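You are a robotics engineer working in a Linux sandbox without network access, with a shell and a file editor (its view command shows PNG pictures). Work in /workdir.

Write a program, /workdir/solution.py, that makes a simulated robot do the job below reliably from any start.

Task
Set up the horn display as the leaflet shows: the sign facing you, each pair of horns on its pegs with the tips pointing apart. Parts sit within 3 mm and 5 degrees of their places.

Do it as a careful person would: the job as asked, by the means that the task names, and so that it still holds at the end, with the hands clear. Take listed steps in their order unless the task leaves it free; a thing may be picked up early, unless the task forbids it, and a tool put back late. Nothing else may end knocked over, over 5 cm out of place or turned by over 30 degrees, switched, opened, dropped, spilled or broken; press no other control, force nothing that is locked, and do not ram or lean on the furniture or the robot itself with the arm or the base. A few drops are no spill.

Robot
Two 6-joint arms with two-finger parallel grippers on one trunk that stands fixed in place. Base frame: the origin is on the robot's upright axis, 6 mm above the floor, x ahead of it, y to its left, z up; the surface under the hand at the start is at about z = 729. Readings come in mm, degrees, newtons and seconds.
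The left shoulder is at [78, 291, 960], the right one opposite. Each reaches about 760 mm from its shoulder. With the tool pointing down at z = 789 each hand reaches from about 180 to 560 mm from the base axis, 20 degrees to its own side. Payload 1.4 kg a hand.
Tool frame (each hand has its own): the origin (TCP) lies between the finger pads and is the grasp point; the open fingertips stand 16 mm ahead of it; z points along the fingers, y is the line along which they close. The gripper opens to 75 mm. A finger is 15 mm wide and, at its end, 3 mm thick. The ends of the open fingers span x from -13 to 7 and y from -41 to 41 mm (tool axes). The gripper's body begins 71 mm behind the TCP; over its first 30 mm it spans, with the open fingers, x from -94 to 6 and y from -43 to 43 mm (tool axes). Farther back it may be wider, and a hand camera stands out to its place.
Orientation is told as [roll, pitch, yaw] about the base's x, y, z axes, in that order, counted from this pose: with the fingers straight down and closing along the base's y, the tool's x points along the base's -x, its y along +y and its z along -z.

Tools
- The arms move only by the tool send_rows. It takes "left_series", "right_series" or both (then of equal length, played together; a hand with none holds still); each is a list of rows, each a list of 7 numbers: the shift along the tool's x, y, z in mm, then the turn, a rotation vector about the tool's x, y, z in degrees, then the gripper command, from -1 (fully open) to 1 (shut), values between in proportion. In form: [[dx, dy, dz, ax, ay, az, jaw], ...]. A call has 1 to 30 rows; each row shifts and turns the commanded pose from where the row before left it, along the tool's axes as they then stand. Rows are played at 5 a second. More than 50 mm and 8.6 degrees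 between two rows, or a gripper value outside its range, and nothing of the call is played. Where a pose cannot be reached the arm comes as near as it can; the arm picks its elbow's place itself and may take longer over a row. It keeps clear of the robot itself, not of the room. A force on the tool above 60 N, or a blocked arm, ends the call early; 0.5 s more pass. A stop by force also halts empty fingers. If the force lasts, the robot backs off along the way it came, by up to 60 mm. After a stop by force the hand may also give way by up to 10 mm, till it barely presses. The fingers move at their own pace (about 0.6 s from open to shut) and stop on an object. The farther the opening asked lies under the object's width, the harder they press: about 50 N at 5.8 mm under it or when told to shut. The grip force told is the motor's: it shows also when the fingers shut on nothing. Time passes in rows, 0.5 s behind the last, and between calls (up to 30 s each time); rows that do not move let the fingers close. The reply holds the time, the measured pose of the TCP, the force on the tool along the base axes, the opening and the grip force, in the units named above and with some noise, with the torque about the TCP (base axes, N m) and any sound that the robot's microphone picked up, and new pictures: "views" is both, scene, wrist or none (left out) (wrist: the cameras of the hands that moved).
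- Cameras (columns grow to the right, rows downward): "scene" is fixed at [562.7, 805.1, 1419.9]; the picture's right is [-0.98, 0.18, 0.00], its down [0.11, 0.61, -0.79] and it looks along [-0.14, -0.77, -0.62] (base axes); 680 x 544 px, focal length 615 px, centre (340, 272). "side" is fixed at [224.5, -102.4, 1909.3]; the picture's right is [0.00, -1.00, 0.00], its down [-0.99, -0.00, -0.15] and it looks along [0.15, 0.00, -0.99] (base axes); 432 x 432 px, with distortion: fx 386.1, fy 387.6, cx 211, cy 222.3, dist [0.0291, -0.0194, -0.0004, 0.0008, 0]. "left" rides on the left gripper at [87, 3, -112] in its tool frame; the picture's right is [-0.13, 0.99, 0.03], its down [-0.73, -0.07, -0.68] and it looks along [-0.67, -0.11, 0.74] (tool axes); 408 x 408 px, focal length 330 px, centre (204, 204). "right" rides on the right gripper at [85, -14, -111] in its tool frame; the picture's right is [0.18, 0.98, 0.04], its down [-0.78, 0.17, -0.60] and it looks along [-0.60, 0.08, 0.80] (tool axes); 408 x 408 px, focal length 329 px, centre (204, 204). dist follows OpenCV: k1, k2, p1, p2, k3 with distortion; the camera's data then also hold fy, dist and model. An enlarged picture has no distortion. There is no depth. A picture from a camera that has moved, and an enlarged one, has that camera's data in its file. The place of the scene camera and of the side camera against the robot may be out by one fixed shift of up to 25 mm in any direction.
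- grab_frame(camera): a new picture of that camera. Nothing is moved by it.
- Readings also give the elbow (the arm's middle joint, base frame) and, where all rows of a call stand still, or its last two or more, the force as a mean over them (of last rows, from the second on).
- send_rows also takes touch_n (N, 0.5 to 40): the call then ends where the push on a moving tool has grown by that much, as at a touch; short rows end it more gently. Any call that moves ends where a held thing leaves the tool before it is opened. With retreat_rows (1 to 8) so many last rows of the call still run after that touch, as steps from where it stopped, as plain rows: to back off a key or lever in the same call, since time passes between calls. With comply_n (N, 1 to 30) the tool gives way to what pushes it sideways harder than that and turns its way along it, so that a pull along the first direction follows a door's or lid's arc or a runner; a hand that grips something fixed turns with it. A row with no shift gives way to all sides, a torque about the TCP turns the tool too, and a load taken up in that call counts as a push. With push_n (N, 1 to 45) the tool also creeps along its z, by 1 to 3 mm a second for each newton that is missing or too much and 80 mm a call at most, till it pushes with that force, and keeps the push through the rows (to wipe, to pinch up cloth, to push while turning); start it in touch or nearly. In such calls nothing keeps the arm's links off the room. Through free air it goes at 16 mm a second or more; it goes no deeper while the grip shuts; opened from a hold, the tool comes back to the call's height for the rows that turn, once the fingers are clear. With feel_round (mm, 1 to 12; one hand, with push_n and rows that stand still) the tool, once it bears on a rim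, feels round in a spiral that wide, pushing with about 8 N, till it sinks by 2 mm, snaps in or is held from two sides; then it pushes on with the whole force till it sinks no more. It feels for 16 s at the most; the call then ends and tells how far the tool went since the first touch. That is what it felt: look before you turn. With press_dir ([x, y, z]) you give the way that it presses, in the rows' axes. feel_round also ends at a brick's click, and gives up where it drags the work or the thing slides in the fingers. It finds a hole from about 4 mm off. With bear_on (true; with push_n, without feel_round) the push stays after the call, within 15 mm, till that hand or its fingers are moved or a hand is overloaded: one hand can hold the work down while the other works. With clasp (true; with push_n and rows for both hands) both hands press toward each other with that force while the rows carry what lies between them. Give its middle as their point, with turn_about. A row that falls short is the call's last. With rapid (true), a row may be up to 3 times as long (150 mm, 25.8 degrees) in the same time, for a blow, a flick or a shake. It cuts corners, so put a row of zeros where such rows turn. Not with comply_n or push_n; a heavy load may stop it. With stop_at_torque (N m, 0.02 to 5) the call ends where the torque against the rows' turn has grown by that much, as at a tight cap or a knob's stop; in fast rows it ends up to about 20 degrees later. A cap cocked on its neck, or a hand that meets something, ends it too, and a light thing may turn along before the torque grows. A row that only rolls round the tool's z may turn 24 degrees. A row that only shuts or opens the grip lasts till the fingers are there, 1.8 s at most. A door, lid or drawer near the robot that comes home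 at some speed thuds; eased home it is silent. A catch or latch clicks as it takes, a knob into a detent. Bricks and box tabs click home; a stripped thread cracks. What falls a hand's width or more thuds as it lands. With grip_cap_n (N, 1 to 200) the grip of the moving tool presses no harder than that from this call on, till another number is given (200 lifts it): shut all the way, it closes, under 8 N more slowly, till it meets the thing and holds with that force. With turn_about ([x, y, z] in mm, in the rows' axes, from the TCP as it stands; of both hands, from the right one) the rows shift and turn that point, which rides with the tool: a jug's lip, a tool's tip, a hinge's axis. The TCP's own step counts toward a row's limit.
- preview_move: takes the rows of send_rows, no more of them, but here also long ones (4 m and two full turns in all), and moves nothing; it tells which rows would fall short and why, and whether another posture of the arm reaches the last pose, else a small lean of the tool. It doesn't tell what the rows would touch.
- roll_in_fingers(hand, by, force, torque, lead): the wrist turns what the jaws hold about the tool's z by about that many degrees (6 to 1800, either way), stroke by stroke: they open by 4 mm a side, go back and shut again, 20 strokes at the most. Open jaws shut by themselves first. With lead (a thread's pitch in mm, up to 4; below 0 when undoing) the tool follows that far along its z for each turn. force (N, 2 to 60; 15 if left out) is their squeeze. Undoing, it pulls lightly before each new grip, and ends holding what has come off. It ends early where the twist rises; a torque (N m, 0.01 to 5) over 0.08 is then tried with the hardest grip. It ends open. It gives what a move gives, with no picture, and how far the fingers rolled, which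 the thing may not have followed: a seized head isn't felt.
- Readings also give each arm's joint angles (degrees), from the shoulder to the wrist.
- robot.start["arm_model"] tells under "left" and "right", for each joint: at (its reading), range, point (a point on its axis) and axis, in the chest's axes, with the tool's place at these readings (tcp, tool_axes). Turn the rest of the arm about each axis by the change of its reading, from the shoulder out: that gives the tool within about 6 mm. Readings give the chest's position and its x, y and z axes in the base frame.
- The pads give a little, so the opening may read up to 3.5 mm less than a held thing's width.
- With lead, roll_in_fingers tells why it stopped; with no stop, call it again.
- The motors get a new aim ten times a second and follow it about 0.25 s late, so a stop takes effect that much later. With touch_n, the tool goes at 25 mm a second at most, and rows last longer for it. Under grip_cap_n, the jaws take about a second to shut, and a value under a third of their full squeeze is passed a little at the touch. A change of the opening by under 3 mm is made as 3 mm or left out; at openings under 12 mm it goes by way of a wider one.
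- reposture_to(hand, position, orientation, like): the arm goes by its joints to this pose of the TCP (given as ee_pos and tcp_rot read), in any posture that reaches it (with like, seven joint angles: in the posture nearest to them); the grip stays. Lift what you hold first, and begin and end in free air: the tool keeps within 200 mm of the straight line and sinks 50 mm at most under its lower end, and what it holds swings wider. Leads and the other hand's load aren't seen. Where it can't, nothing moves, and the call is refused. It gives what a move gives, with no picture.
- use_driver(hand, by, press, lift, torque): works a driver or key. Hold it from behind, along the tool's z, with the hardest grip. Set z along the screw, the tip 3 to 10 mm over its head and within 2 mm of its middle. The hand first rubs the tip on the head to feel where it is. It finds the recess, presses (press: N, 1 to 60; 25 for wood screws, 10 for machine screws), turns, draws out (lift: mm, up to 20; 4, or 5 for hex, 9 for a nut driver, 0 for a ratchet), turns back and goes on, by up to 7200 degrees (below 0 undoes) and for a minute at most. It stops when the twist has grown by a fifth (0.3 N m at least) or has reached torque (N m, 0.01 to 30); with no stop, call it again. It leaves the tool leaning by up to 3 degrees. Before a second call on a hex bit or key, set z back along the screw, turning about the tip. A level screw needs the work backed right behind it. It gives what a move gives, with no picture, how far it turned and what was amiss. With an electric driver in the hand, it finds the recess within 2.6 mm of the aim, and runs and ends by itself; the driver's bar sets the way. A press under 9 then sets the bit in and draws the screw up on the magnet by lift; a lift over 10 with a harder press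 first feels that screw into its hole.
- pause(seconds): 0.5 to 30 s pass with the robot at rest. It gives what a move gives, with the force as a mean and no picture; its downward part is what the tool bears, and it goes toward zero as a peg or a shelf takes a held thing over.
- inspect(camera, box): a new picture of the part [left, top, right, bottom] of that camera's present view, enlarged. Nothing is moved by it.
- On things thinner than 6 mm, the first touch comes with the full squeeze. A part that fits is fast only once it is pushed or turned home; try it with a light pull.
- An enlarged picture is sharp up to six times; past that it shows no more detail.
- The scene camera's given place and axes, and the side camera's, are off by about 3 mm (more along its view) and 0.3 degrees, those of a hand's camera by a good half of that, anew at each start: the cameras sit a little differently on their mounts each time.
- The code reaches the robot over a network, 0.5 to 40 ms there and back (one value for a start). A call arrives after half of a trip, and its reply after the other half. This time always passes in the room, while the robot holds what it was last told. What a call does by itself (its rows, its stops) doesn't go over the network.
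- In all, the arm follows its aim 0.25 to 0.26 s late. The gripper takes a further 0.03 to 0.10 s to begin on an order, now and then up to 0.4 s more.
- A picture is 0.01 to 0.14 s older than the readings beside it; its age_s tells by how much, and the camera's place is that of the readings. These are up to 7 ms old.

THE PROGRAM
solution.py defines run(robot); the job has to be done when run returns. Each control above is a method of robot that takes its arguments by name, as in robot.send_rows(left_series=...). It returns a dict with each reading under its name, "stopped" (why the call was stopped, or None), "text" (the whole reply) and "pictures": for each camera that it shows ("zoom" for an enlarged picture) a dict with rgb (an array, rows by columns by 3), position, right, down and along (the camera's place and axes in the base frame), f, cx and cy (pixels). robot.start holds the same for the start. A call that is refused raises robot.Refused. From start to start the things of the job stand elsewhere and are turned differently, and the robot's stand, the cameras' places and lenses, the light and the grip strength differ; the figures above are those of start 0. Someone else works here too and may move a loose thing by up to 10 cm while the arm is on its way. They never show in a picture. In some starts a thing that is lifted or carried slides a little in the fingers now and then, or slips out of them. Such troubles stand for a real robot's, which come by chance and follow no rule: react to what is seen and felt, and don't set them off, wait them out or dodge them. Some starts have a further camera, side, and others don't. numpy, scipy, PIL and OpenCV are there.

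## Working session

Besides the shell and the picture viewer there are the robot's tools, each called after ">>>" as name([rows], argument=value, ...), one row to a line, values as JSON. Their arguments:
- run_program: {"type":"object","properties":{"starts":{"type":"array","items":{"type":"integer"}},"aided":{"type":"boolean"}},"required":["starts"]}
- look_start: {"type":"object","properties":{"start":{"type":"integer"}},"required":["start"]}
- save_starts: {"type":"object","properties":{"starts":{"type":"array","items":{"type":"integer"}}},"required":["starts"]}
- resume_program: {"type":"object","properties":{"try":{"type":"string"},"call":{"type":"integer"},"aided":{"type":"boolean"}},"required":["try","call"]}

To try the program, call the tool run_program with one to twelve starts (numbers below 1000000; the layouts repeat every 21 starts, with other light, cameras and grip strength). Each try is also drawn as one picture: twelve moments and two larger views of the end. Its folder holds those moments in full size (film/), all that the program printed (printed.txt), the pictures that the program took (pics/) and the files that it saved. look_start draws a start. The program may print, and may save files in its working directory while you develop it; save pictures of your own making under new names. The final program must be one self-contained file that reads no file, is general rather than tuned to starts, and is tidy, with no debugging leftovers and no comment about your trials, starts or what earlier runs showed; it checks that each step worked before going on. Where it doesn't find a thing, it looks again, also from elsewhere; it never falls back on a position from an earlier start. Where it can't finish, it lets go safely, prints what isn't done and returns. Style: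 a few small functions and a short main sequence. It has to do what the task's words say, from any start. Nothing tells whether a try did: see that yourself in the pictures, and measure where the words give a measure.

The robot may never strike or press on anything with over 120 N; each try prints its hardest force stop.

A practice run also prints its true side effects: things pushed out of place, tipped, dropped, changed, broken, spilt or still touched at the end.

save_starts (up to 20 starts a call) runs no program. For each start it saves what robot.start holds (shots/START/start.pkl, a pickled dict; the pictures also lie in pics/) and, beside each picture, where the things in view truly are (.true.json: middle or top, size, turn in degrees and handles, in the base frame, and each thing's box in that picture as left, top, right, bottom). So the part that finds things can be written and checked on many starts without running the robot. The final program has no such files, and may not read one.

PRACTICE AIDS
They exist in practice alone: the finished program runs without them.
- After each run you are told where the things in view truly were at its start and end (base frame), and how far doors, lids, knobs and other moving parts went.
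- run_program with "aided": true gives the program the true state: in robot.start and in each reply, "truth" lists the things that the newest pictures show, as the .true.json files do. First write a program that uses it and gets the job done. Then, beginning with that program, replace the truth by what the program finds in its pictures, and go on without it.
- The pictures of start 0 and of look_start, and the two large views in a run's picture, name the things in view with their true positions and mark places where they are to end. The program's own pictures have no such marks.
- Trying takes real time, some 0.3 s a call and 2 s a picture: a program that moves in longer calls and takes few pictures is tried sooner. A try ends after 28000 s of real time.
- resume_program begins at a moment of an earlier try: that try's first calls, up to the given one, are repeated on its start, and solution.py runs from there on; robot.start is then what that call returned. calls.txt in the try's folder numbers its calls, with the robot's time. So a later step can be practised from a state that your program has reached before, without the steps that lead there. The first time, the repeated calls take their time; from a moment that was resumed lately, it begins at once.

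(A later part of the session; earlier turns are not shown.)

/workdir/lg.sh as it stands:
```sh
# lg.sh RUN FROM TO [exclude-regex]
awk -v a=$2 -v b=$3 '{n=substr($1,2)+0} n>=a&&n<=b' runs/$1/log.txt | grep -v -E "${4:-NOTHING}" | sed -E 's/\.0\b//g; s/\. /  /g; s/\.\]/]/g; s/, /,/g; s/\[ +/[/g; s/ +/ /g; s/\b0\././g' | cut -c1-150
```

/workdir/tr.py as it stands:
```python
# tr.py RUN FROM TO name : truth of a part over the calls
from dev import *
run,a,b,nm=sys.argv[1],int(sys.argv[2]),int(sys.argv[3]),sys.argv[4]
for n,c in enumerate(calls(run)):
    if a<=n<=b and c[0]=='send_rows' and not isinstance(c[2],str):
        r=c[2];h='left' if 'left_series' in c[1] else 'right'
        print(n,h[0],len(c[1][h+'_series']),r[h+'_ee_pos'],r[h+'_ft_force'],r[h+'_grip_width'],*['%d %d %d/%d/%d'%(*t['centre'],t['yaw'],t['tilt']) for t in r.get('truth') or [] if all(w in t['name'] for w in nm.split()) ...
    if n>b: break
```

```bash
cd /workdir && bash lg.sh 026_start76 1140 1200 "meas|settle"; python tr.py 026_start76 1148 1162 "gold horn"; echo; bash lg.sh 026_start76 1256 1310 "meas|settle"; echo;  bash lg.sh 026_start76 1395 1789 "meas|settle|ease|NO MOVE|CHECK"; python tr.py 026_start76 1530 1545 "gold horn"
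```

```text
[1141] off [-2.4 -.4 21.1 .2 0 2.8]
[1142] ease [.3 -2.5 -6.3] push [.2 .4 -.6] [-1.3,-.2,-.1]
[1144] off [-2 -.5 14.2 -.1 .3 .5]
[1147] rub? [-3.7 .7 6.4 -3.7 .7 6.4] push [.2 0 .1] [-.5,-.6,-.3]
[1149] off [.7 -3 6.3 .1 -0 .1]
[1149] PLUNGED 0 [-3 -.5 6.3 -3 -.5 6.3] rim 10.76 push [0 -.1 -.1] drift [1 -.1] F[-.5,-.6,-.3] g28/17 lag[.1 2.3 -.6]
[1150] righted [.6 -2.9 6.5 -0 -.1 .1] F[1.6,-.2,.2] g28/17 lag[.3 2.4 -.3]
[1151] ease [-0 -0 -3.7] push [-.3 -1.4 1.8] [-2.4,.8,5.2]
[1152] ease [-0 -0 -7.5] push [1.9 -3.5 3.4] [-.5,0,5.3]
[1162] AUDIT .36 [2.8 -5.4 .4 5.4 -3.3 -2.1]
[1162] TROUBLE the horn is not in its place
[1168] follow_base .63 [.2 -.2 -1.5 .7 -.2 .1] .74
[1175] look_for 110 .5 [-14.5 -36.6 2.5 25.7 80.3 36.8]
[1175] == set down 9.6 left horn gold [10.1 -.9 24.1] [-8.5 .8 -5.1] [-1.8 -17.9 0 ]
[1181] ease [4.7 -8.3 -8.6] push [-.5 .6 .4] [-1.3,-.4,.8]
[1182] ease [9.4 -16.7 -17.3] push [.2 .9 .6] [.1,-.3,-.4]
[1184] ease [4 -7.7 -7.4] push [-.9 .6 -.4] [.4,-.1,.3]
[1185] ease [7.9 -15.4 -14.9] push [.4 .9 -.5] [.4,.1,-.2]
[1188] grip 27.5 28.26 [-.1 -.6 -0 -0 -.4 -.3] F[.4,-.6,.1] g27.5/17 lag[1.9 1.7 -.6]
[1189] ease [0 0 13] push [-.9 -.7 -1.2] [.7,.1,-1.3]
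[1190] ease [0 0 26] push [.5 -.8 -.8] [-.2,.3,-.6]
[1195] ease [-1 .6 -8.9] push [.6 -.1 2 ] [.4,-.4,-.2]
[1196] ease [-2 1.2 -17.8] push [-.8 1.4 3.6] [-.5,-.5,.7]
[1197] ease [0 0 -1.7] push [.4 -.1 -.2] [-.3,0,.2]
[1198] ease [0 0 -3.4] push [.4 .1 -.8] [0,-.2,.4]
[1199] ease [0 0 -5.1] push [.3 .2 -1.5] [-.2,-.2,.1]
[1200] ease [0 0 -6.9] push [.4 .3 -1.1] [-.2,.9,.1]
1150 r 1 [391.2, -180.3, 801.1] [1.6, -0.2, 0.2] 28.0 386 370 750/-151/111
1151 r 2 [390.9, -181.7, 799.2] [-2.4, 0.8, 5.2] 28.0 386 370 750/-151/111
1152 r 2 [393.1, -183.7, 797.0] [-0.5, 0.0, 5.3] 28.0 386 370 750/-151/111
1153 r 2 [394.7, -184.5, 797.5] [0.9, 0.5, 1.8] 28.0 386 370 750/-151/111
1154 r 1 [393.3, -183.9, 796.4] [-0.3, 0.5, 0.1] 39.0 386 370 750/-151/111
1155 r 7 [384.3, -177.3, 843.8] [0.8, -0.3, -1.7] 39.0 386 370 750/-151/111
1156 l 1 [198.3, 186.7, 1038.4] [0.5, -1.3, -1.0] 74.8 386 370 750/-151/111
1157 r 5 [378.0, -166.7, 844.4] [0.8, 0.1, -0.7] 39.0 386 370 750/-151/111
1159 r 10 [371.3, -160.8, 847.6] [-0.9, -1.4, 0.3] 39.0 386 370 750/-151/111

[1256] ##### right white horn 1354.4
[1256] == set down 8.71 right horn white [-3.4 7.5 16.1] [3 -6.8 -6.7] [11 4.9 0 ]
[1261] ease [7.5 .2 -6.7] push [1.8 -3 -1.5] [-1.3,1,.8]
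[1262] ease [14.9 .4 -13.5] push [1.5 -4.2 -1.8] [-1,.6,-.1]
[1263] ease [22.4 .6 -20.2] push [1.6 -4.2 -1.9] [-1.6,1,-.4]
[1265] ease [7.1 5.6 -5.9] push [1.2 0 -.5] [-2.3,1.5,.1]
[1266] ease [14.2 11.2 -11.8] push [1.2 -.1 -.4] [-1.6,.9,.4]
[1269] grip 28.8 30.05 [1.4 1.3 1 -.3 -.1 .2] F[-1.1,-.1,-.1] g28.8/17 lag[-.6 2.5 -1.4]
[1270] ease [0 0 13] push [1.1 0 .2] [1.1,-1.2,-1.2]
[1279] follow_base .78 [.2 -.2 -.4 0 .1 0 ] .78
[1286] look_for 110 .69 [13.1 -21.6 .2 1.7 3.1 55.6]
[1286] == set down 9.19 right horn white [3.3 7.5 16.1] [-3 -6.8 -6.7] [11 -4.9 0 ]
[1291] ease [6.7 2.9 -7.2] push [-1 -.2 .6] [.7,-1.3,-.3]
[1292] ease [13.5 5.8 -14.5] push [-1.4 -.1 .6] [.7,.7,.4]
[1293] ease [20.2 8.7 -21.7] push [-.6 -.1 -.4] [-2.1,1.8,1.1]
[1295] ease [7.3 2.2 -6.7] push [0 -.1 .1] [-.8,.3,1]
[1296] ease [14.6 4.4 -13.3] push [-2.8 -5 4.9] [-7.1,7,17.4]
[1297] TROUBLE something is in the way to the horn
[1304] follow_base .78 [.2 -.2 -.3 .1 -.1 0 ] .78

[1395] ##### left gold horn 1515.1
[1446] cand horn .52 [472.7 93.2 763.8]
[1452] examined .47
[1452] cand horn .49 [644.8 140.1 746.8]
[1458] examined .5
[1458] cand horn .46 [294.4 163.2 763.8]
[1464] examined .41
[1464] cand horn .45 [423.3 -250.8 784 ]
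[1471] examined .39
[1521] cand horn .51 [472.7 93.7 764.3]
[1527] examined .52
[1527] == set down 17.4 left horn gold [-4.9 -7.4 31 ] [7.2 6.7 -1.8] [-14.3 15.4 0 ]
[1538] grip 25.5 24.8 [.6 .1 .1 -.2 .3 -.7] F[-1.7,1.2,.8] g25.5/17 lag[3.3 1.6 -2.3]
[1547] follow_base .74 [.2 -0 .3 .1 0 .1] .73
[1553] look_for 110 .47 [30.6 4.9 63.6 158.3 74.7 -36.1]
[1604] cand horn .69 [666.2 -265.3 751.9]
[1610] examined .5
[1610] cand horn .52 [663.7 145.3 751.8]
[1617] examined .47
[1617] cand horn .43 [494.7 -496.5 756.7]
[1624] examined .37
[1624] cand horn .42 [271.6 -336.9 767.2]
[1630] examined .39
[1680] cand horn .59 [666.5 -265.1 752.1]
[1686] examined .49
[1721] ##### left gold horn 2090.2
[1748] ##### left gold horn 2129.3
1531 l 3 [472.5, 101.2, 809.3] [2.9, -0.5, 0.9] 36.0 393 -176 800/179/0
1532 l 3 [467.2, 97.7, 797.2] [1.0, -1.1, -0.5] 36.0 393 -176 800/179/0
1534 l 2 [468.1, 96.3, 787.7] [0.7, -1.1, 0.2] 36.0 393 -176 800/179/0
1535 l 2 [468.3, 94.9, 777.4] [2.6, -0.8, 0.1] 36.0 393 -176 800/179/0
1536 l 1 [467.0, 94.9, 776.5] [1.4, 0.5, 0.3] 35.8 393 -176 800/179/0
1537 l 3 [467.4, 96.3, 776.5] [1.4, -0.5, 0.8] 26.0 393 -176 800/179/0
1538 l 1 [467.2, 96.2, 776.3] [-1.7, 1.2, 0.8] 25.5 393 -176 800/179/0
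1539 l 4 [467.8, 94.5, 790.2] [1.9, -0.2, 0.0] 10.8 393 -176 800/179/0
1540 l 1 [468.2, 94.4, 790.7] [0.4, -0.3, 0.0] 0.0 393 -176 800/179/0
1541 l 1 [468.3, 94.6, 790.4] [-0.3, -0.5, 0.3] 11.0 393 -176 800/179/0
1542 l 7 [466.1, 97.9, 837.6] [-0.4, -0.5, -0.2] 11.0 393 -176 800/179/0
1543 r 1 [218.3, -217.1, 1041.2] [0.3, 0.0, -0.8] 74.8 393 -176 800/179/0
```

```bash
cd /workdir && sed -n 1,94p src/survey.py; sed -n 131,225p src/survey.py
```

```text
# ---------------------------------------------------------------- finding the parts
KIT = {"shelf": 2, "sign": 1, "side": 2, "horn": 12}
# The shares of a part's edges that the pictures show where it surely is, and where it likely is.
SURE, LIKELY = 0.64, {"shelf": 0.52, "sign": 0.52, "side": 0.4, "horn": 0.52}
HORN_BALANCE = np.array([2.0, 0, 19.0])


def resting(shape, turns, gap=0.0):
    """Poses with these turns in which the shape's middle is over the origin and its lowest point at gap."""
    T = pose(R=turns)
    return pose(-apply(T, [shape.middle])[:, 0] * [1, 1, 0] + np.outer(gap - apply(T, shape.corners)[..., 2].min(1), Z)) @ T


def lying(horn):
    """How a horn's shape lies, rolled by each eighth of a turn."""
    rolls = [resting(horn, rot(np.outer(range(60, 125), Y)) @ rot(Z * roll)) for roll in range(0, 360, 45)]
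    return np.array([poses[apply(poses, [HORN_BALANCE])[:, 0, 2].argmin()] for poses in rolls])


def stances_of(kind, shape):
    """The ways in which a part may stand or lie: for each, its poses and how far it may differ from them."""
    upright, level, tipped = np.eye(3)[None], (2, 2, 2, 0.2, 0.2, 2), (2, 2, 4, 5, 5, 12)
    if kind == "horn":
        return [(spun(np.eye(4), range(0, 360, 15)), (1.5, 1.5, 1.5, 0.2, 0.2, 6)), (spun(lying(shape), range(0, 360, 15)), tipped)]
    return [(spun(resting(shape, upright, 8.0 * (kind == "shelf")), np.linspace(0, 360 if kind == "side" else 180, 60, False)), level)]


def nearest_views(cell, views, thing, most=6):
    """The views that show the thing best."""
    points = carried(thing.world, thing.shape.balls)[::3, :3]
    merits = [view.sees(points, cell.others(thing)).mean() * min(view.f / norm(view.eye - thing.middle), 1.3) for view in views]
    return [views[i] for i in np.argsort(merits)[::-1][:most] if merits[i] > 0.1]


def agreement(views, thing, scene):
    """The share of the thing's edges that the views show, each allowed to err a little."""
    marks = np.zeros((len(views), 2))
    for mark, view in zip(marks, views):
        seen = Frame(thing.world, thing.shape)
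        mark[:] = fit([view], [seen], {seen: loose(1, 0.3)}, [other for other in scene if other is not thing], 4)[0]
    return marks.prod(1).sum() / (marks[:, 1].sum() + 15)


def fit_in_views(cell, views, thing, sigma, scene):
    """Fit the thing to the views that show it best; returns the share of its edges met in them."""
    views = nearest_views(cell, views, thing)
    fit(views, [thing], {thing: sigma}, scene, 12, 1.0)
    return agreement(views, thing, scene)


def upright(thing):
    return thing.world[2, 2] > 0.9


def overlaps(thing, others):
    return clearance(carried(thing.world, thing.shape.balls), others) < -2.5


def candidates(cell, views, kind, tiles, wanted, variants=1):
    """Parts of a kind that the views show apart from the known things, the surest first, with their marks."""
    shape, found, chosen = cell.shape(kind), [], []
    for stances, sigma in stances_of(kind, shape):
        sure = [thing for mark, thing in chosen if mark > SURE]
        if len(sure) >= wanted:
            break
        most = 5 * (wanted - len(sure)) + 5
        for T in search(views, shape, stances, cell.grounded(tiles), cell.things + sure, 5, most, variants):
            thing = Frame(T, shape, kind=kind)
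            if not overlaps(thing, sure):
                found.append((fit_in_views(cell, views, thing, sigma, cell.things + sure), thing))
                sure += [thing] * int(found[-1][0] > SURE and variants == 1)
        chosen = []
        for mark, thing in sorted(found, key=lambda pair: -pair[0]):
            if not overlaps(thing, cell.things + [other for _, other in chosen]):
                chosen.append((mark, thing))
    return chosen


def find_leaflet(cell, views):
    """The leaflet, which leans back behind the base."""
    shape, foot = leaflet_shape(), cell.base.T @ pose((145, 0, -26))
    stances = spun(pose(R=foot[:3, :3] @ rot(-60 * Y)), range(-24, 25, 2))
    guesses = search(views, shape, stances, tiling(foot, (-70, 110), (-200, 200), 5), spread=7, most=3)
    return Frame(best_fit(views, shape, guesses, (4, 4, 2, 1, 1, 1), cell.things)[0], shape, kind="leaflet")


def stand_under(thing, level):
    """Room for the low holders or battens on which a board is delivered."""
    height, margin = {"shelf": (4, (0, 0)), "sign": (12, (9, -40)), "side": (14, (-22, 8))}[thing.kind]
    x, y = (span(0, size) for size in np.ptp(thing.shape.corners, axis=0)[:2] + 2 * np.array(margin))
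    return Frame(thing.T, Shape([box(x, y, level - thing.T[2, 3] + np.array([0, height]))]))


def examine(cell, kind, point, reach):
    """The likeliest part of a kind within reach of a point, and its mark, from a close look."""
    extent = reach + cell.shape(kind).radius
    views = close_views(cell, point + box((-extent, 0, extent), (-extent, 0, extent), [0]), 130 + 1.6 * extent, 3)
    found = candidates(cell, views, kind, tiling(pose(point), (-reach, reach), (-reach, reach), 3), 1, 4) if views else []
    return found[0] if found else (0.0, None)


def find_parts(cell, sightings, kind):
    """Add the parts of a kind to the known things, doubtful ones after a closer look; tells whether all were found."""
    tiles = tiling(cell.base.T, (-240, 260), (-550, 550), 4) if kind == "horn" else tiling(cell.base.T, (-240, 130), (-400, 400), 6)
    missing = KIT[kind] - sum(thing.kind == kind for thing in cell.things)
    for leniency in (0, 0.04, 0.08):
        for mark, thing in candidates(cell, [s.view for s in sightings], kind, tiles, missing)[:missing + 3]:
            log('cand', kind, mark, thing.middle)
            if mark < LIKELY[kind] + 0.03 or kind == "horn" and (mark < SURE or not upright(thing)):
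                mark, thing = examine(cell, kind, thing.middle, 20)
                log('  examined', mark)
            if mark > LIKELY[kind] - leniency:
                cell.things.append(thing)
                missing -= 1
            if not missing:
                return True
        sightings += sweep(cell, sightings)
    print(f"Not found: {missing} of the {kind} parts.")
    return False


def find_again(cell, kind):
    """Forget the loose parts of a kind, and search the whole bench for them."""
    cell.things = [thing for thing in cell.things if thing.kind != kind or thing in cell.mounted]
    sightings = sweep(cell)
    find_parts(cell, sightings, kind)
    colour_horns(cell, [s.view for s in sightings])


def look_for(cell, thing, reach):
    """Find a loose thing anew near where it was, or else forget it."""
    cell.things.remove(thing)
    for distance in sorted({reach, 110}):
        mark, found = examine(cell, thing.kind, cell.grounded(thing.middle), distance)
        log('look_for', distance, mark, found and offset(thing.T, found.T))
        if mark > LIKELY[thing.kind]:
            thing.T = found.T
            cell.things.append(thing)
            return


def follow_base(cell):
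    """If the base has been pushed, let all that stands on its mat go along."""
    base = cell.base
    views = [cell.view(source, base.middle + 220 * SPHERE) for source in [*cell.cameras, *cell.arms]]
    views = nearest_views(cell, views, base)
    T, share = best_fit(views, base.shape, [apparent_base(cell, view) for view in views], (4, 4, 2, 0.3, 0.3, 2), cell.things[1:])
    log('follow_base', share, T is not None and offset(base.T, T), agreement(views, base, cell.things))
    if share > 0.45 and agreement(views, Frame(T, base.shape), cell.things[1:]) > agreement(views, base, cell.things) + 0.15:
        move = pose([*T[:2, 3], base.T[2, 3]], rot(Z * heading(T))) @ inv(base.T)
        for thing in cell.things + cell.unknown:
            if cell.grounded(thing.middle)[2] > cell.mat.world[2, 3] - 1:
                thing.T = move @ thing.T


def turn_lettering(cell, views, sign):
    """Turn the sign's frame so that the face with the lettering looks along its -x."""
    lettered = []
    for side in (-1, 1):
        points = apply(sign.T, box([side * SIGN_THICK], np.linspace(-100, 100, 60), np.linspace(28, 50, 8)) * cell.scale)
        contrasts = []
        for view in views:
            seen = points[view.sees(points, cell.things, sign)]
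            if len(seen) > 150 and side * unit(view.eye - sign.middle) @ sign.T[:3, 0] > 0.25:
                dark, light = np.percentile(view.sample(view.project(seen))[:, 0], (30, 93)) + 10
                contrasts.append(light / dark)
        lettered.append(np.median(contrasts or [1.5]))
    if lettered[1] > lettered[0]:
        sign.T = sign.T @ turn(Z * 180)


COLOURS = {"black": (0.22, 0.22, 0.23), "red": (0.65, 0.2, 0.2), "gold": (0.95, 0.72, 0.25),
           "green": (0.3, 0.55, 0.3), "white": (0.95, 0.95, 0.93), "blue": (0.25, 0.38, 0.75)}


def tint(cell, views, thing, points, grey_points):
    """The colour at the points against that at some neutral points, as logarithms."""
    found = []
    for view in views:
        groups = [group[view.sees(group, cell.others(thing))] for group in (points, grey_points)]
        if min(map(len, groups)) > 2:
            own, grey = (np.log(np.median(view.sample(view.project(group)), 0) + 6.0) for group in groups)
            found.append(own - grey)
    return np.median(found or [np.zeros(3)], 0)


def name_colours(tints, names):
    """Names for the tints, with each of the names used once at most."""
```

```bash
cd /workdir && wc -l src/*.py && cat src/act.py
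```

```text
   296 src/act.py
   177 src/arm.py
   144 src/calib.py
   177 src/cell.py
    67 src/geom.py
    58 src/hand.py
    12 src/head.py
    50 src/kin.py
   128 src/main.py
   277 src/plan.py
   254 src/shapes.py
   302 src/survey.py
   250 src/vision.py
   127 src/watch.py
  2319 total


# ---------------------------------------------------------------- handling the parts
# How high over its seat a part stays if it misses its joints.
RIM = {"side": TENON_DEPTH, "shelf": TAB_HEIGHT, "sign": POST_TOP - NOTCH_Z + SIGN_CUT, "horn": 11.1}
PRELOAD, ENTERED = 4.5, 2.4
SQUEEZE = {"side": 35, "shelf": 35, "sign": 50, "horn": 20}


def ease(arm, T, pace=3.0, give=6.0, stride=9.0):
    """Go straight to a pose nearby; tells whether the way was free, and takes the push off if it was not."""
    start, lag = arm.tool.T, arm.lag
    way = T[:3, 3] - start[:3, 3]
    stops = between(start, T, np.linspace(0, 1, int(norm(way) / stride) + 2))
    for here, there in zip(stops, stops[1:]):
        arm.slide(arm.tool.T @ inv(here) @ there, pace)
        push = arm.lag - lag
        log('   ease', there[:3, 3] - start[:3, 3], 'push', push, REC.last[arm.hand + '_ft_force'])
        if -push @ unit(way) > give or norm(push) > give + 5:
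            arm.slide(pose(0.8 * push) @ arm.tool.T, 3)
            return False
    return True


def settle(arm, T, points=np.zeros((1, 3)), within=0.6):
    """Nudge the tool toward a pose, till some points that ride on it stand over their goals."""
    lag = arm.lag
    for attempt in range(20):
        miss = norm((apply(arm.tool.T, points) - apply(T, points)) * [1, 1, 0.4]).max()
        if max(miss, norm(offset(arm.tool.T, T)[3:]) / 1.5) < within + 0.03 * attempt:
            break
        if norm(arm.lag - lag) > 7:
            arm.slide(pose(arm.lag - lag) @ arm.tool.T, 3)
            raise Trouble(f"something is in the way of the {arm.hand} hand")
        arm.slide(between(arm.tool.T, T, 0.7), 3)
    log('  settle', attempt, miss, ft(arm))


def within_reach(cell, arm, poses):
    """The poses up to the first for which the arm lacks reach or room."""
    postures, room = arm.reach(poses)
    gaps = arm.gaps(postures, arm.balls(postures, arm.opening), cell.fixtures + cell.other(arm).parts()).min(1)
    fine = (room > min(room[0], 1)) & (gaps > min(gaps[0], 0) - 4)
    return poses[:1 + np.append(fine[1:], False).argmin()]


def reachable(cell, arm, T):
    """The last pose on the straight way to T for which the arm has reach and room."""
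    return within_reach(cell, arm, between(arm.tool.T, T, np.linspace(0, 1, 11)))[-1]


def reach_for(cell, arm, thing, grip):
    """Bring the open hand to a thing that stands, lies or is held by the other hand, watching it on the way."""
    sigma = loose(1, 0.7) if thing.kind != "horn" else np.r_[1, 1, 0.5, 0.1, 0.1, 1.5] if upright(thing) else loose(1.5, 4)
    opened = grip.pose @ grip.aside
    arm.set_jaw(grip.width + SPARE[thing.kind], grip_cap_n=SQUEEZE[thing.kind])
    advance(cell, arm, thing.world @ opened @ pose(-STAND_OFF * Z))
    for back in (22, 0):
        gauge(cell, arm, thing, sigma)
        if not ease(arm, thing.world @ opened @ pose(-back * Z), 6, stride=15):
            raise Trouble(f"something is in the way to the {thing.kind}")
    settle(arm, thing.world @ opened, within=0.9)


def take(cell, arm, thing, grip):
    reach_for(cell, arm, thing, grip)
    arm.send(np.tile(offset(grip.aside, np.eye(4)) / 3, (3, 1)), grip.width + 1)
    arm.set_jaw(0)
    log('grip', arm.opening, grip.width, offset(thing.world @ grip.pose, arm.tool.T), ft(arm))
    if not grip.width - 4 < arm.opening < grip.width + 5:
        raise Trouble(f"the fingers missed the {thing.kind}")
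    thing.attach(arm.tool)
    thing.T = pose(-(thing.T @ grip.pose)[1, 3] * Y) @ thing.T
    arm.held, arm.held_width = thing, arm.opening


def pick(cell, arm, thing, grip):
    take(cell, arm, thing, grip)
    if not ease(arm, reachable(cell, arm, pose(HOVER[thing.kind][2] * Z) @ arm.tool.T), 4, 11, 14):
        let_go(cell, arm, SPARE[thing.kind])
        raise Trouble(f"the {thing.kind} is stuck")
    gauge(cell, arm, thing, SLIP)


def carry(cell, arm, T):
    """Take the held thing to a pose, and see shortly before it whether the thing has slid in the fingers."""
    thing, seat = arm.held, arm.held.T
    advance(cell, arm, T @ inv(seat), 4)
    rest(cell, cell.other(arm), arm.reach(T @ inv(seat))[0])
    gauge(cell, arm, thing, SLIP)
    if abs(offset(inv(seat), inv(thing.T))).max() > 5:
        raise Trouble(f"the {thing.kind} has slid in the fingers")
    travel(cell, arm, arm.reach(T @ inv(thing.T))[0])


def let_go(cell, arm, spare):
    """Open the hand by so many mm if it is shut, and draw it back as far as the arm's joints allow."""
    thing, arm.held = arm.held, None
    if thing and thing.parent is arm.tool:
        thing.attach(None)
    if arm.jaw == 0:
        arm.set_jaw(arm.opening + spare)
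    arm.slide(reachable(cell, arm, arm.tool.T @ pose(-STAND_OFF * Z)), 8)
    arm.locate(arm.modelled)


def misses(cell, thing, target):
    """How far the thing's two joints are from their seats."""
    return joints(cell, thing.kind, thing.world) - joints(cell, thing.kind, target)


def plunge(cell, arm, height):
    """Lower the held thing onto a rim that lies so far below it, and press lightly."""
    drops, drift = np.linspace(0, height + PRELOAD, 11)[1:], arm.drift(joints(cell, arm.held.kind, arm.held.world).mean(0))
    arm.trace(pose(-np.outer(drops, Z) - np.outer(np.maximum(drops - height, 0), 0.6 * drift)) @ arm.tool.T)


def rub(cell, arm, left, hanging, push):
    """Draw the joints that are hanging on their rim slowly across their seats, in a wavy line."""
    ends, t = joints(cell, arm.held.kind, arm.held.world), np.linspace(0, 1, 31)[1:, None]
    middle, spread, miss = ends.mean(0), ends[1] - ends[0], left[hanging].mean(0) * [1, 1, 0]
    way = -unit(miss)
    shift, swivel = 2 * way - miss, 0 * Z
    if norm(spread) > 100:
        sweeps = (2 * way - left) * hanging[:, None] * [1, 1, 0]
        shift, swivel = sweeps.mean(0), np.degrees(np.cross(spread, sweeps[1] - sweeps[0])) * Z / (spread @ spread)
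    shifts = t * (shift + push - PRELOAD * (arm.drift(middle) + Z))
    shifts += 2.2 * np.minimum(8 * t * (1 - t), 1) * np.sin(10 * np.pi * t) * np.cross(Z, way)
    arm.trace(pose(middle + shifts, rot(t * swivel)) @ pose(-middle) @ arm.tool.T)


def rub_in(cell, arm, target, rim):
    """Lower the held thing, and rub it on the rim of its joints as long as it stays there."""
    lag = arm.lag
    plunge(cell, arm, misses(cell, arm.held, target)[:, 2].mean() - rim)
    for _ in range(3):
        left = misses(cell, arm.held, target)
        log('   rub?', left.ravel(), 'push', arm.lag - lag, REC.last[arm.hand + '_ft_force'])
        if left[:, 2].max() < rim - ENTERED:
            break
        rub(cell, arm, left, left[:, 2] >= max(rim - ENTERED, left[:, 2].max() - 1.5), arm.lag - lag)


def tip_in(cell, arm, target, rim):
    """Set the leaning sign's lower edge into the notches' mouths, draw it against their near walls, and tip it up."""
    sign, ahead, lag = arm.held, cell.base.T[:3, 0], arm.lag
    leans = np.r_[[SIGN_ENTRY] * 3, np.linspace(SIGN_ENTRY, 7, 16)]
    seats = target[:3, 3] + np.outer(rim - (NOTCH_WIDTH - SIGN_THICK) / np.sin(np.radians(leans)), Z)
    press = -arm.drift(seats[0]) - Z
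    arm.slide(pose((seats[0] - sign.world[:3, 3]) * Z) @ arm.tool.T, 1.5)
    log('   set in', misses(cell, sign, target).ravel(), 'push', arm.lag - lag)
    for pull in (3, 6, 9):
        arm.slide(pose(seats[0] - sign.world[:3, 3] + arm.lag - lag + press - pull * ahead) @ arm.tool.T, 1)
        log('   drawn', pull, misses(cell, sign, target).ravel(), 'push', arm.lag - lag)
        if misses(cell, sign, target)[:, 0].max() < 0.5:
            break
    edge, pulls = sign.world[:3, 3], np.interp(leans, (15, SIGN_ENTRY), (1.5, pull - 1))
    aims = seats + arm.lag - lag + 2.5 * press - np.outer(pulls, ahead)
    turns = rot(np.outer(SIGN_ENTRY - leans, cell.base.T[:3, 1]))
    arm.trace(within_reach(cell, arm, pose(aims, turns) @ pose(-edge) @ arm.tool.T))


def insert(cell, arm, target):
    """Lower the held thing into the mouth of its joints, measuring anew each time it stays on their rim."""
    thing, rim = arm.held, RIM[arm.held.kind] * cell.scale
    for attempt in range(7):
        ease(arm, pose((rim + 4) * Z) @ target @ inv(thing.T))
        gauge(cell, arm, thing, SLIP / 2, target)
        if thing.kind == "sign":
            work_in, lead = tip_in, 2.2 * cell.base.T[:3, 0] + 2 * Z
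        else:
            work_in, lead = rub_in, -0.7 * arm.drift(thing.world[:3, 3]) + np.r_[cell.random.normal(0, 0.7, 2), 0] * (attempt > 1)
        settle(arm, pose((rim + 2) * Z + lead) @ target @ inv(thing.T), joints(cell, thing.kind, thing.T), 1.0 if thing.kind == "sign" else 0.6)
        lag = arm.lag
        work_in(cell, arm, target, rim)
        gauge(cell, arm, thing, SLIP / 2, target)
        left, push = misses(cell, thing, target), arm.lag - lag
        log('  PLUNGED', attempt, left.ravel(), 'rim', rim, 'push', push, 'drift', arm.drift(thing.world[:3, 3])[:2], ft(arm))
        if left[:, 2].max() < rim - ENTERED and norm(left[:, :2]).max() < 6:
            return arm.slide(pose(push * [1, 1, 0]) @ arm.tool.T, 3)
        arm.slide(pose(push + (rim + 2 - left[:, 2].min()) * Z) @ arm.tool.T, 3)
    raise Trouble(f"the {thing.kind} did not go into its joints")


def confirm(cell, thing, place, expected):
    """See how a thing sits that has been left at its place, and count it as mounted if it is home."""
    thing.T = expected
    share, = audit(cell, [thing])
    log('  AUDIT', share, offset(place, thing.T))
    if share < CREDIBLE:
        raise Trouble(f"the {thing.kind} is not in its place")
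    if sits(thing, place):
        thing.T = place
        cell.mounted.append(thing)


def release(cell, arm, place, expected):
    thing, tool = arm.held, arm.tool.T
    let_go(cell, arm, SPARE[thing.kind])
    confirm(cell, thing, place, expected)
    cell.last_grips = {thing: [grip_list([inv(thing.T) @ tool], [arm.held_width], [-2])]} if thing.kind == "horn" else {}


def stand_up(cell, arm, place):
    """Loosen the grip on the sign, which leans in the notches' mouths, and right it with the nearer finger."""
    arm.set_jaw(arm.held_width + 4)
    side, opening = -np.sign(arm.tool.T[:3, 1] @ place[:3, 0]), arm.held_width + SPARE["sign"]
    tip = inv(place) @ arm.tool.T @ pose((0, side * arm.opening / 2, 16), rot(12 * side * X))
    tip[0, 3] = -SIGN_THICK / 2 - 1
    arm.slide(reachable(cell, arm, place @ tip @ pose((0, -side * opening / 2, -16))), 3, jaw=opening)


def mount(cell, arm, place, tilt):
    """Put the held thing in its place, as far home as the arm can follow it.

    The sign goes in off to one side, so that the notches guide its lower edge and not its cuts.
    """
    thing, seat = arm.held, place
    if thing.kind == "sign":
        side = min((1, -1), key=lambda side: norm(apply(place, side * SLOT_Y * Y) - list(SHOULDER.values())).min())
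        seat, tilt = place @ pose((0, 7 * side, SIGN_CUT * cell.scale)), turn(-SIGN_ENTRY * Y)
    target = pose((place - seat)[2, 3] * Z) @ seat @ tilt
    carry(cell, arm, pose(cell.base.T[:3, :3] @ HOVER[thing.kind]) @ target)
    gauge(cell, arm, thing, SLIP, target)
    insert(cell, arm, target)
    if thing.kind in LEANS:
        pivot = MOUTH[thing.kind] * Z
        righted = thing.world @ pose(pivot, rot(-offset(place, thing.world)[4] * Y)) @ pose(-pivot)
        ease(arm, reachable(cell, arm, righted @ inv(thing.T)), 2)
    log('  righted', offset(place, thing.world), ft(arm))
    if thing.kind == "sign" and offset(place, thing.world)[4] < -2:
        stand_up(cell, arm, place)
    else:
        ease(arm, reachable(cell, arm, pose(-(misses(cell, thing, seat)[:, 2].max() + 1) * Z) @ arm.tool.T), 2, 3, 7)
    release(cell, arm, place, seat)


def nudge(cell, arm, sign, grip, place):
    """Push the sign along the notches till its cuts drop over the posts, which sway along for some mm."""
    reach_for(cell, arm, sign, grip)
    beside, inward = arm.tool.T, -np.sign(grip.pose[1, 3])
    length = norm(grip.aside[:3, 3]) - inward * offset(place, sign.T)[1] + min(4 + 2 * cell.nudges, 10)
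    cell.nudges += 1
    log('  nudge', offset(place, sign.T)[1], length, ft(arm))
    arm.slide(reachable(cell, arm, pose(length * (inward * place[:3, 1] - 0.3 * Z)) @ beside), 1.2)
    log('  nudged', offset(place, arm.tool.T)[:3] - offset(place, beside)[:3], ft(arm))
    arm.slide(beside, 4)
    let_go(cell, arm, 0)
    confirm(cell, sign, place, place)


def turn_on_peg(cell, arm, horn, grip, place):
    angle = wrap(heading(place) - heading(horn.T))
    take(cell, arm, horn, grip)
    arm.slide(horn.world @ turn(angle * Z) @ inv(horn.T), 3)
    release(cell, arm, place, place)


def hand_over(cell, giver, target, grip):
    thing, taker = giver.held, cell.other(giver)
    carry(cell, giver, target)
    take(cell, taker, thing, grip)
    let_go(cell, giver, SPARE[thing.kind])
    gauge(cell, taker, thing, SLIP)


def set_down(cell, arm, spot, tilt):
    """Set the held thing on the bench, and let go when it bears on it."""
    thing, target = arm.held, spot @ tilt
    hover = pose(HOVER[thing.kind][2] * Z) @ target
    if arm.doubts < 2:
        carry(cell, arm, hover)
    else:
        travel(cell, arm, arm.reach(hover @ inv(thing.T))[0])
    ease(arm, pose(5 * Z) @ target @ inv(thing.T), 4)
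    ease(arm, pose(-12 * Z) @ arm.tool.T, 2, 2.2, 2)
    log('  down', offset(target, thing.world))
    let_go(cell, arm, 2 * SPARE[thing.kind])
    thing.T = spot


def carry_out(cell, thing, move):
    log('==', move.how, move.cost, move.arm.hand, thing.kind, thing.colour, move.grip.pose[:3, 3], 10 * move.grip.pose[:3, 2], rotvec(move.grip.tilt))
    if move.how == "mount" and thing.kind == "horn" and not thing.parent and sits(thing, move.target, 25):
        return turn_on_peg(cell, move.arm, thing, move.grip, move.target)
    if move.how == "nudge":
        return nudge(cell, move.arm, thing, move.grip, move.target)
    if not move.arm.held:
        pick(cell, move.arm, thing, move.grip)
    if move.how == "mount":
        mount(cell, move.arm, move.target, move.grip.tilt)
    elif move.how == "hand over":
        hand_over(cell, move.arm, move.target, move.next_grip)
    else:
        set_down(cell, move.arm, move.target, move.grip.tilt)
        look_for(cell, thing, 20)
```

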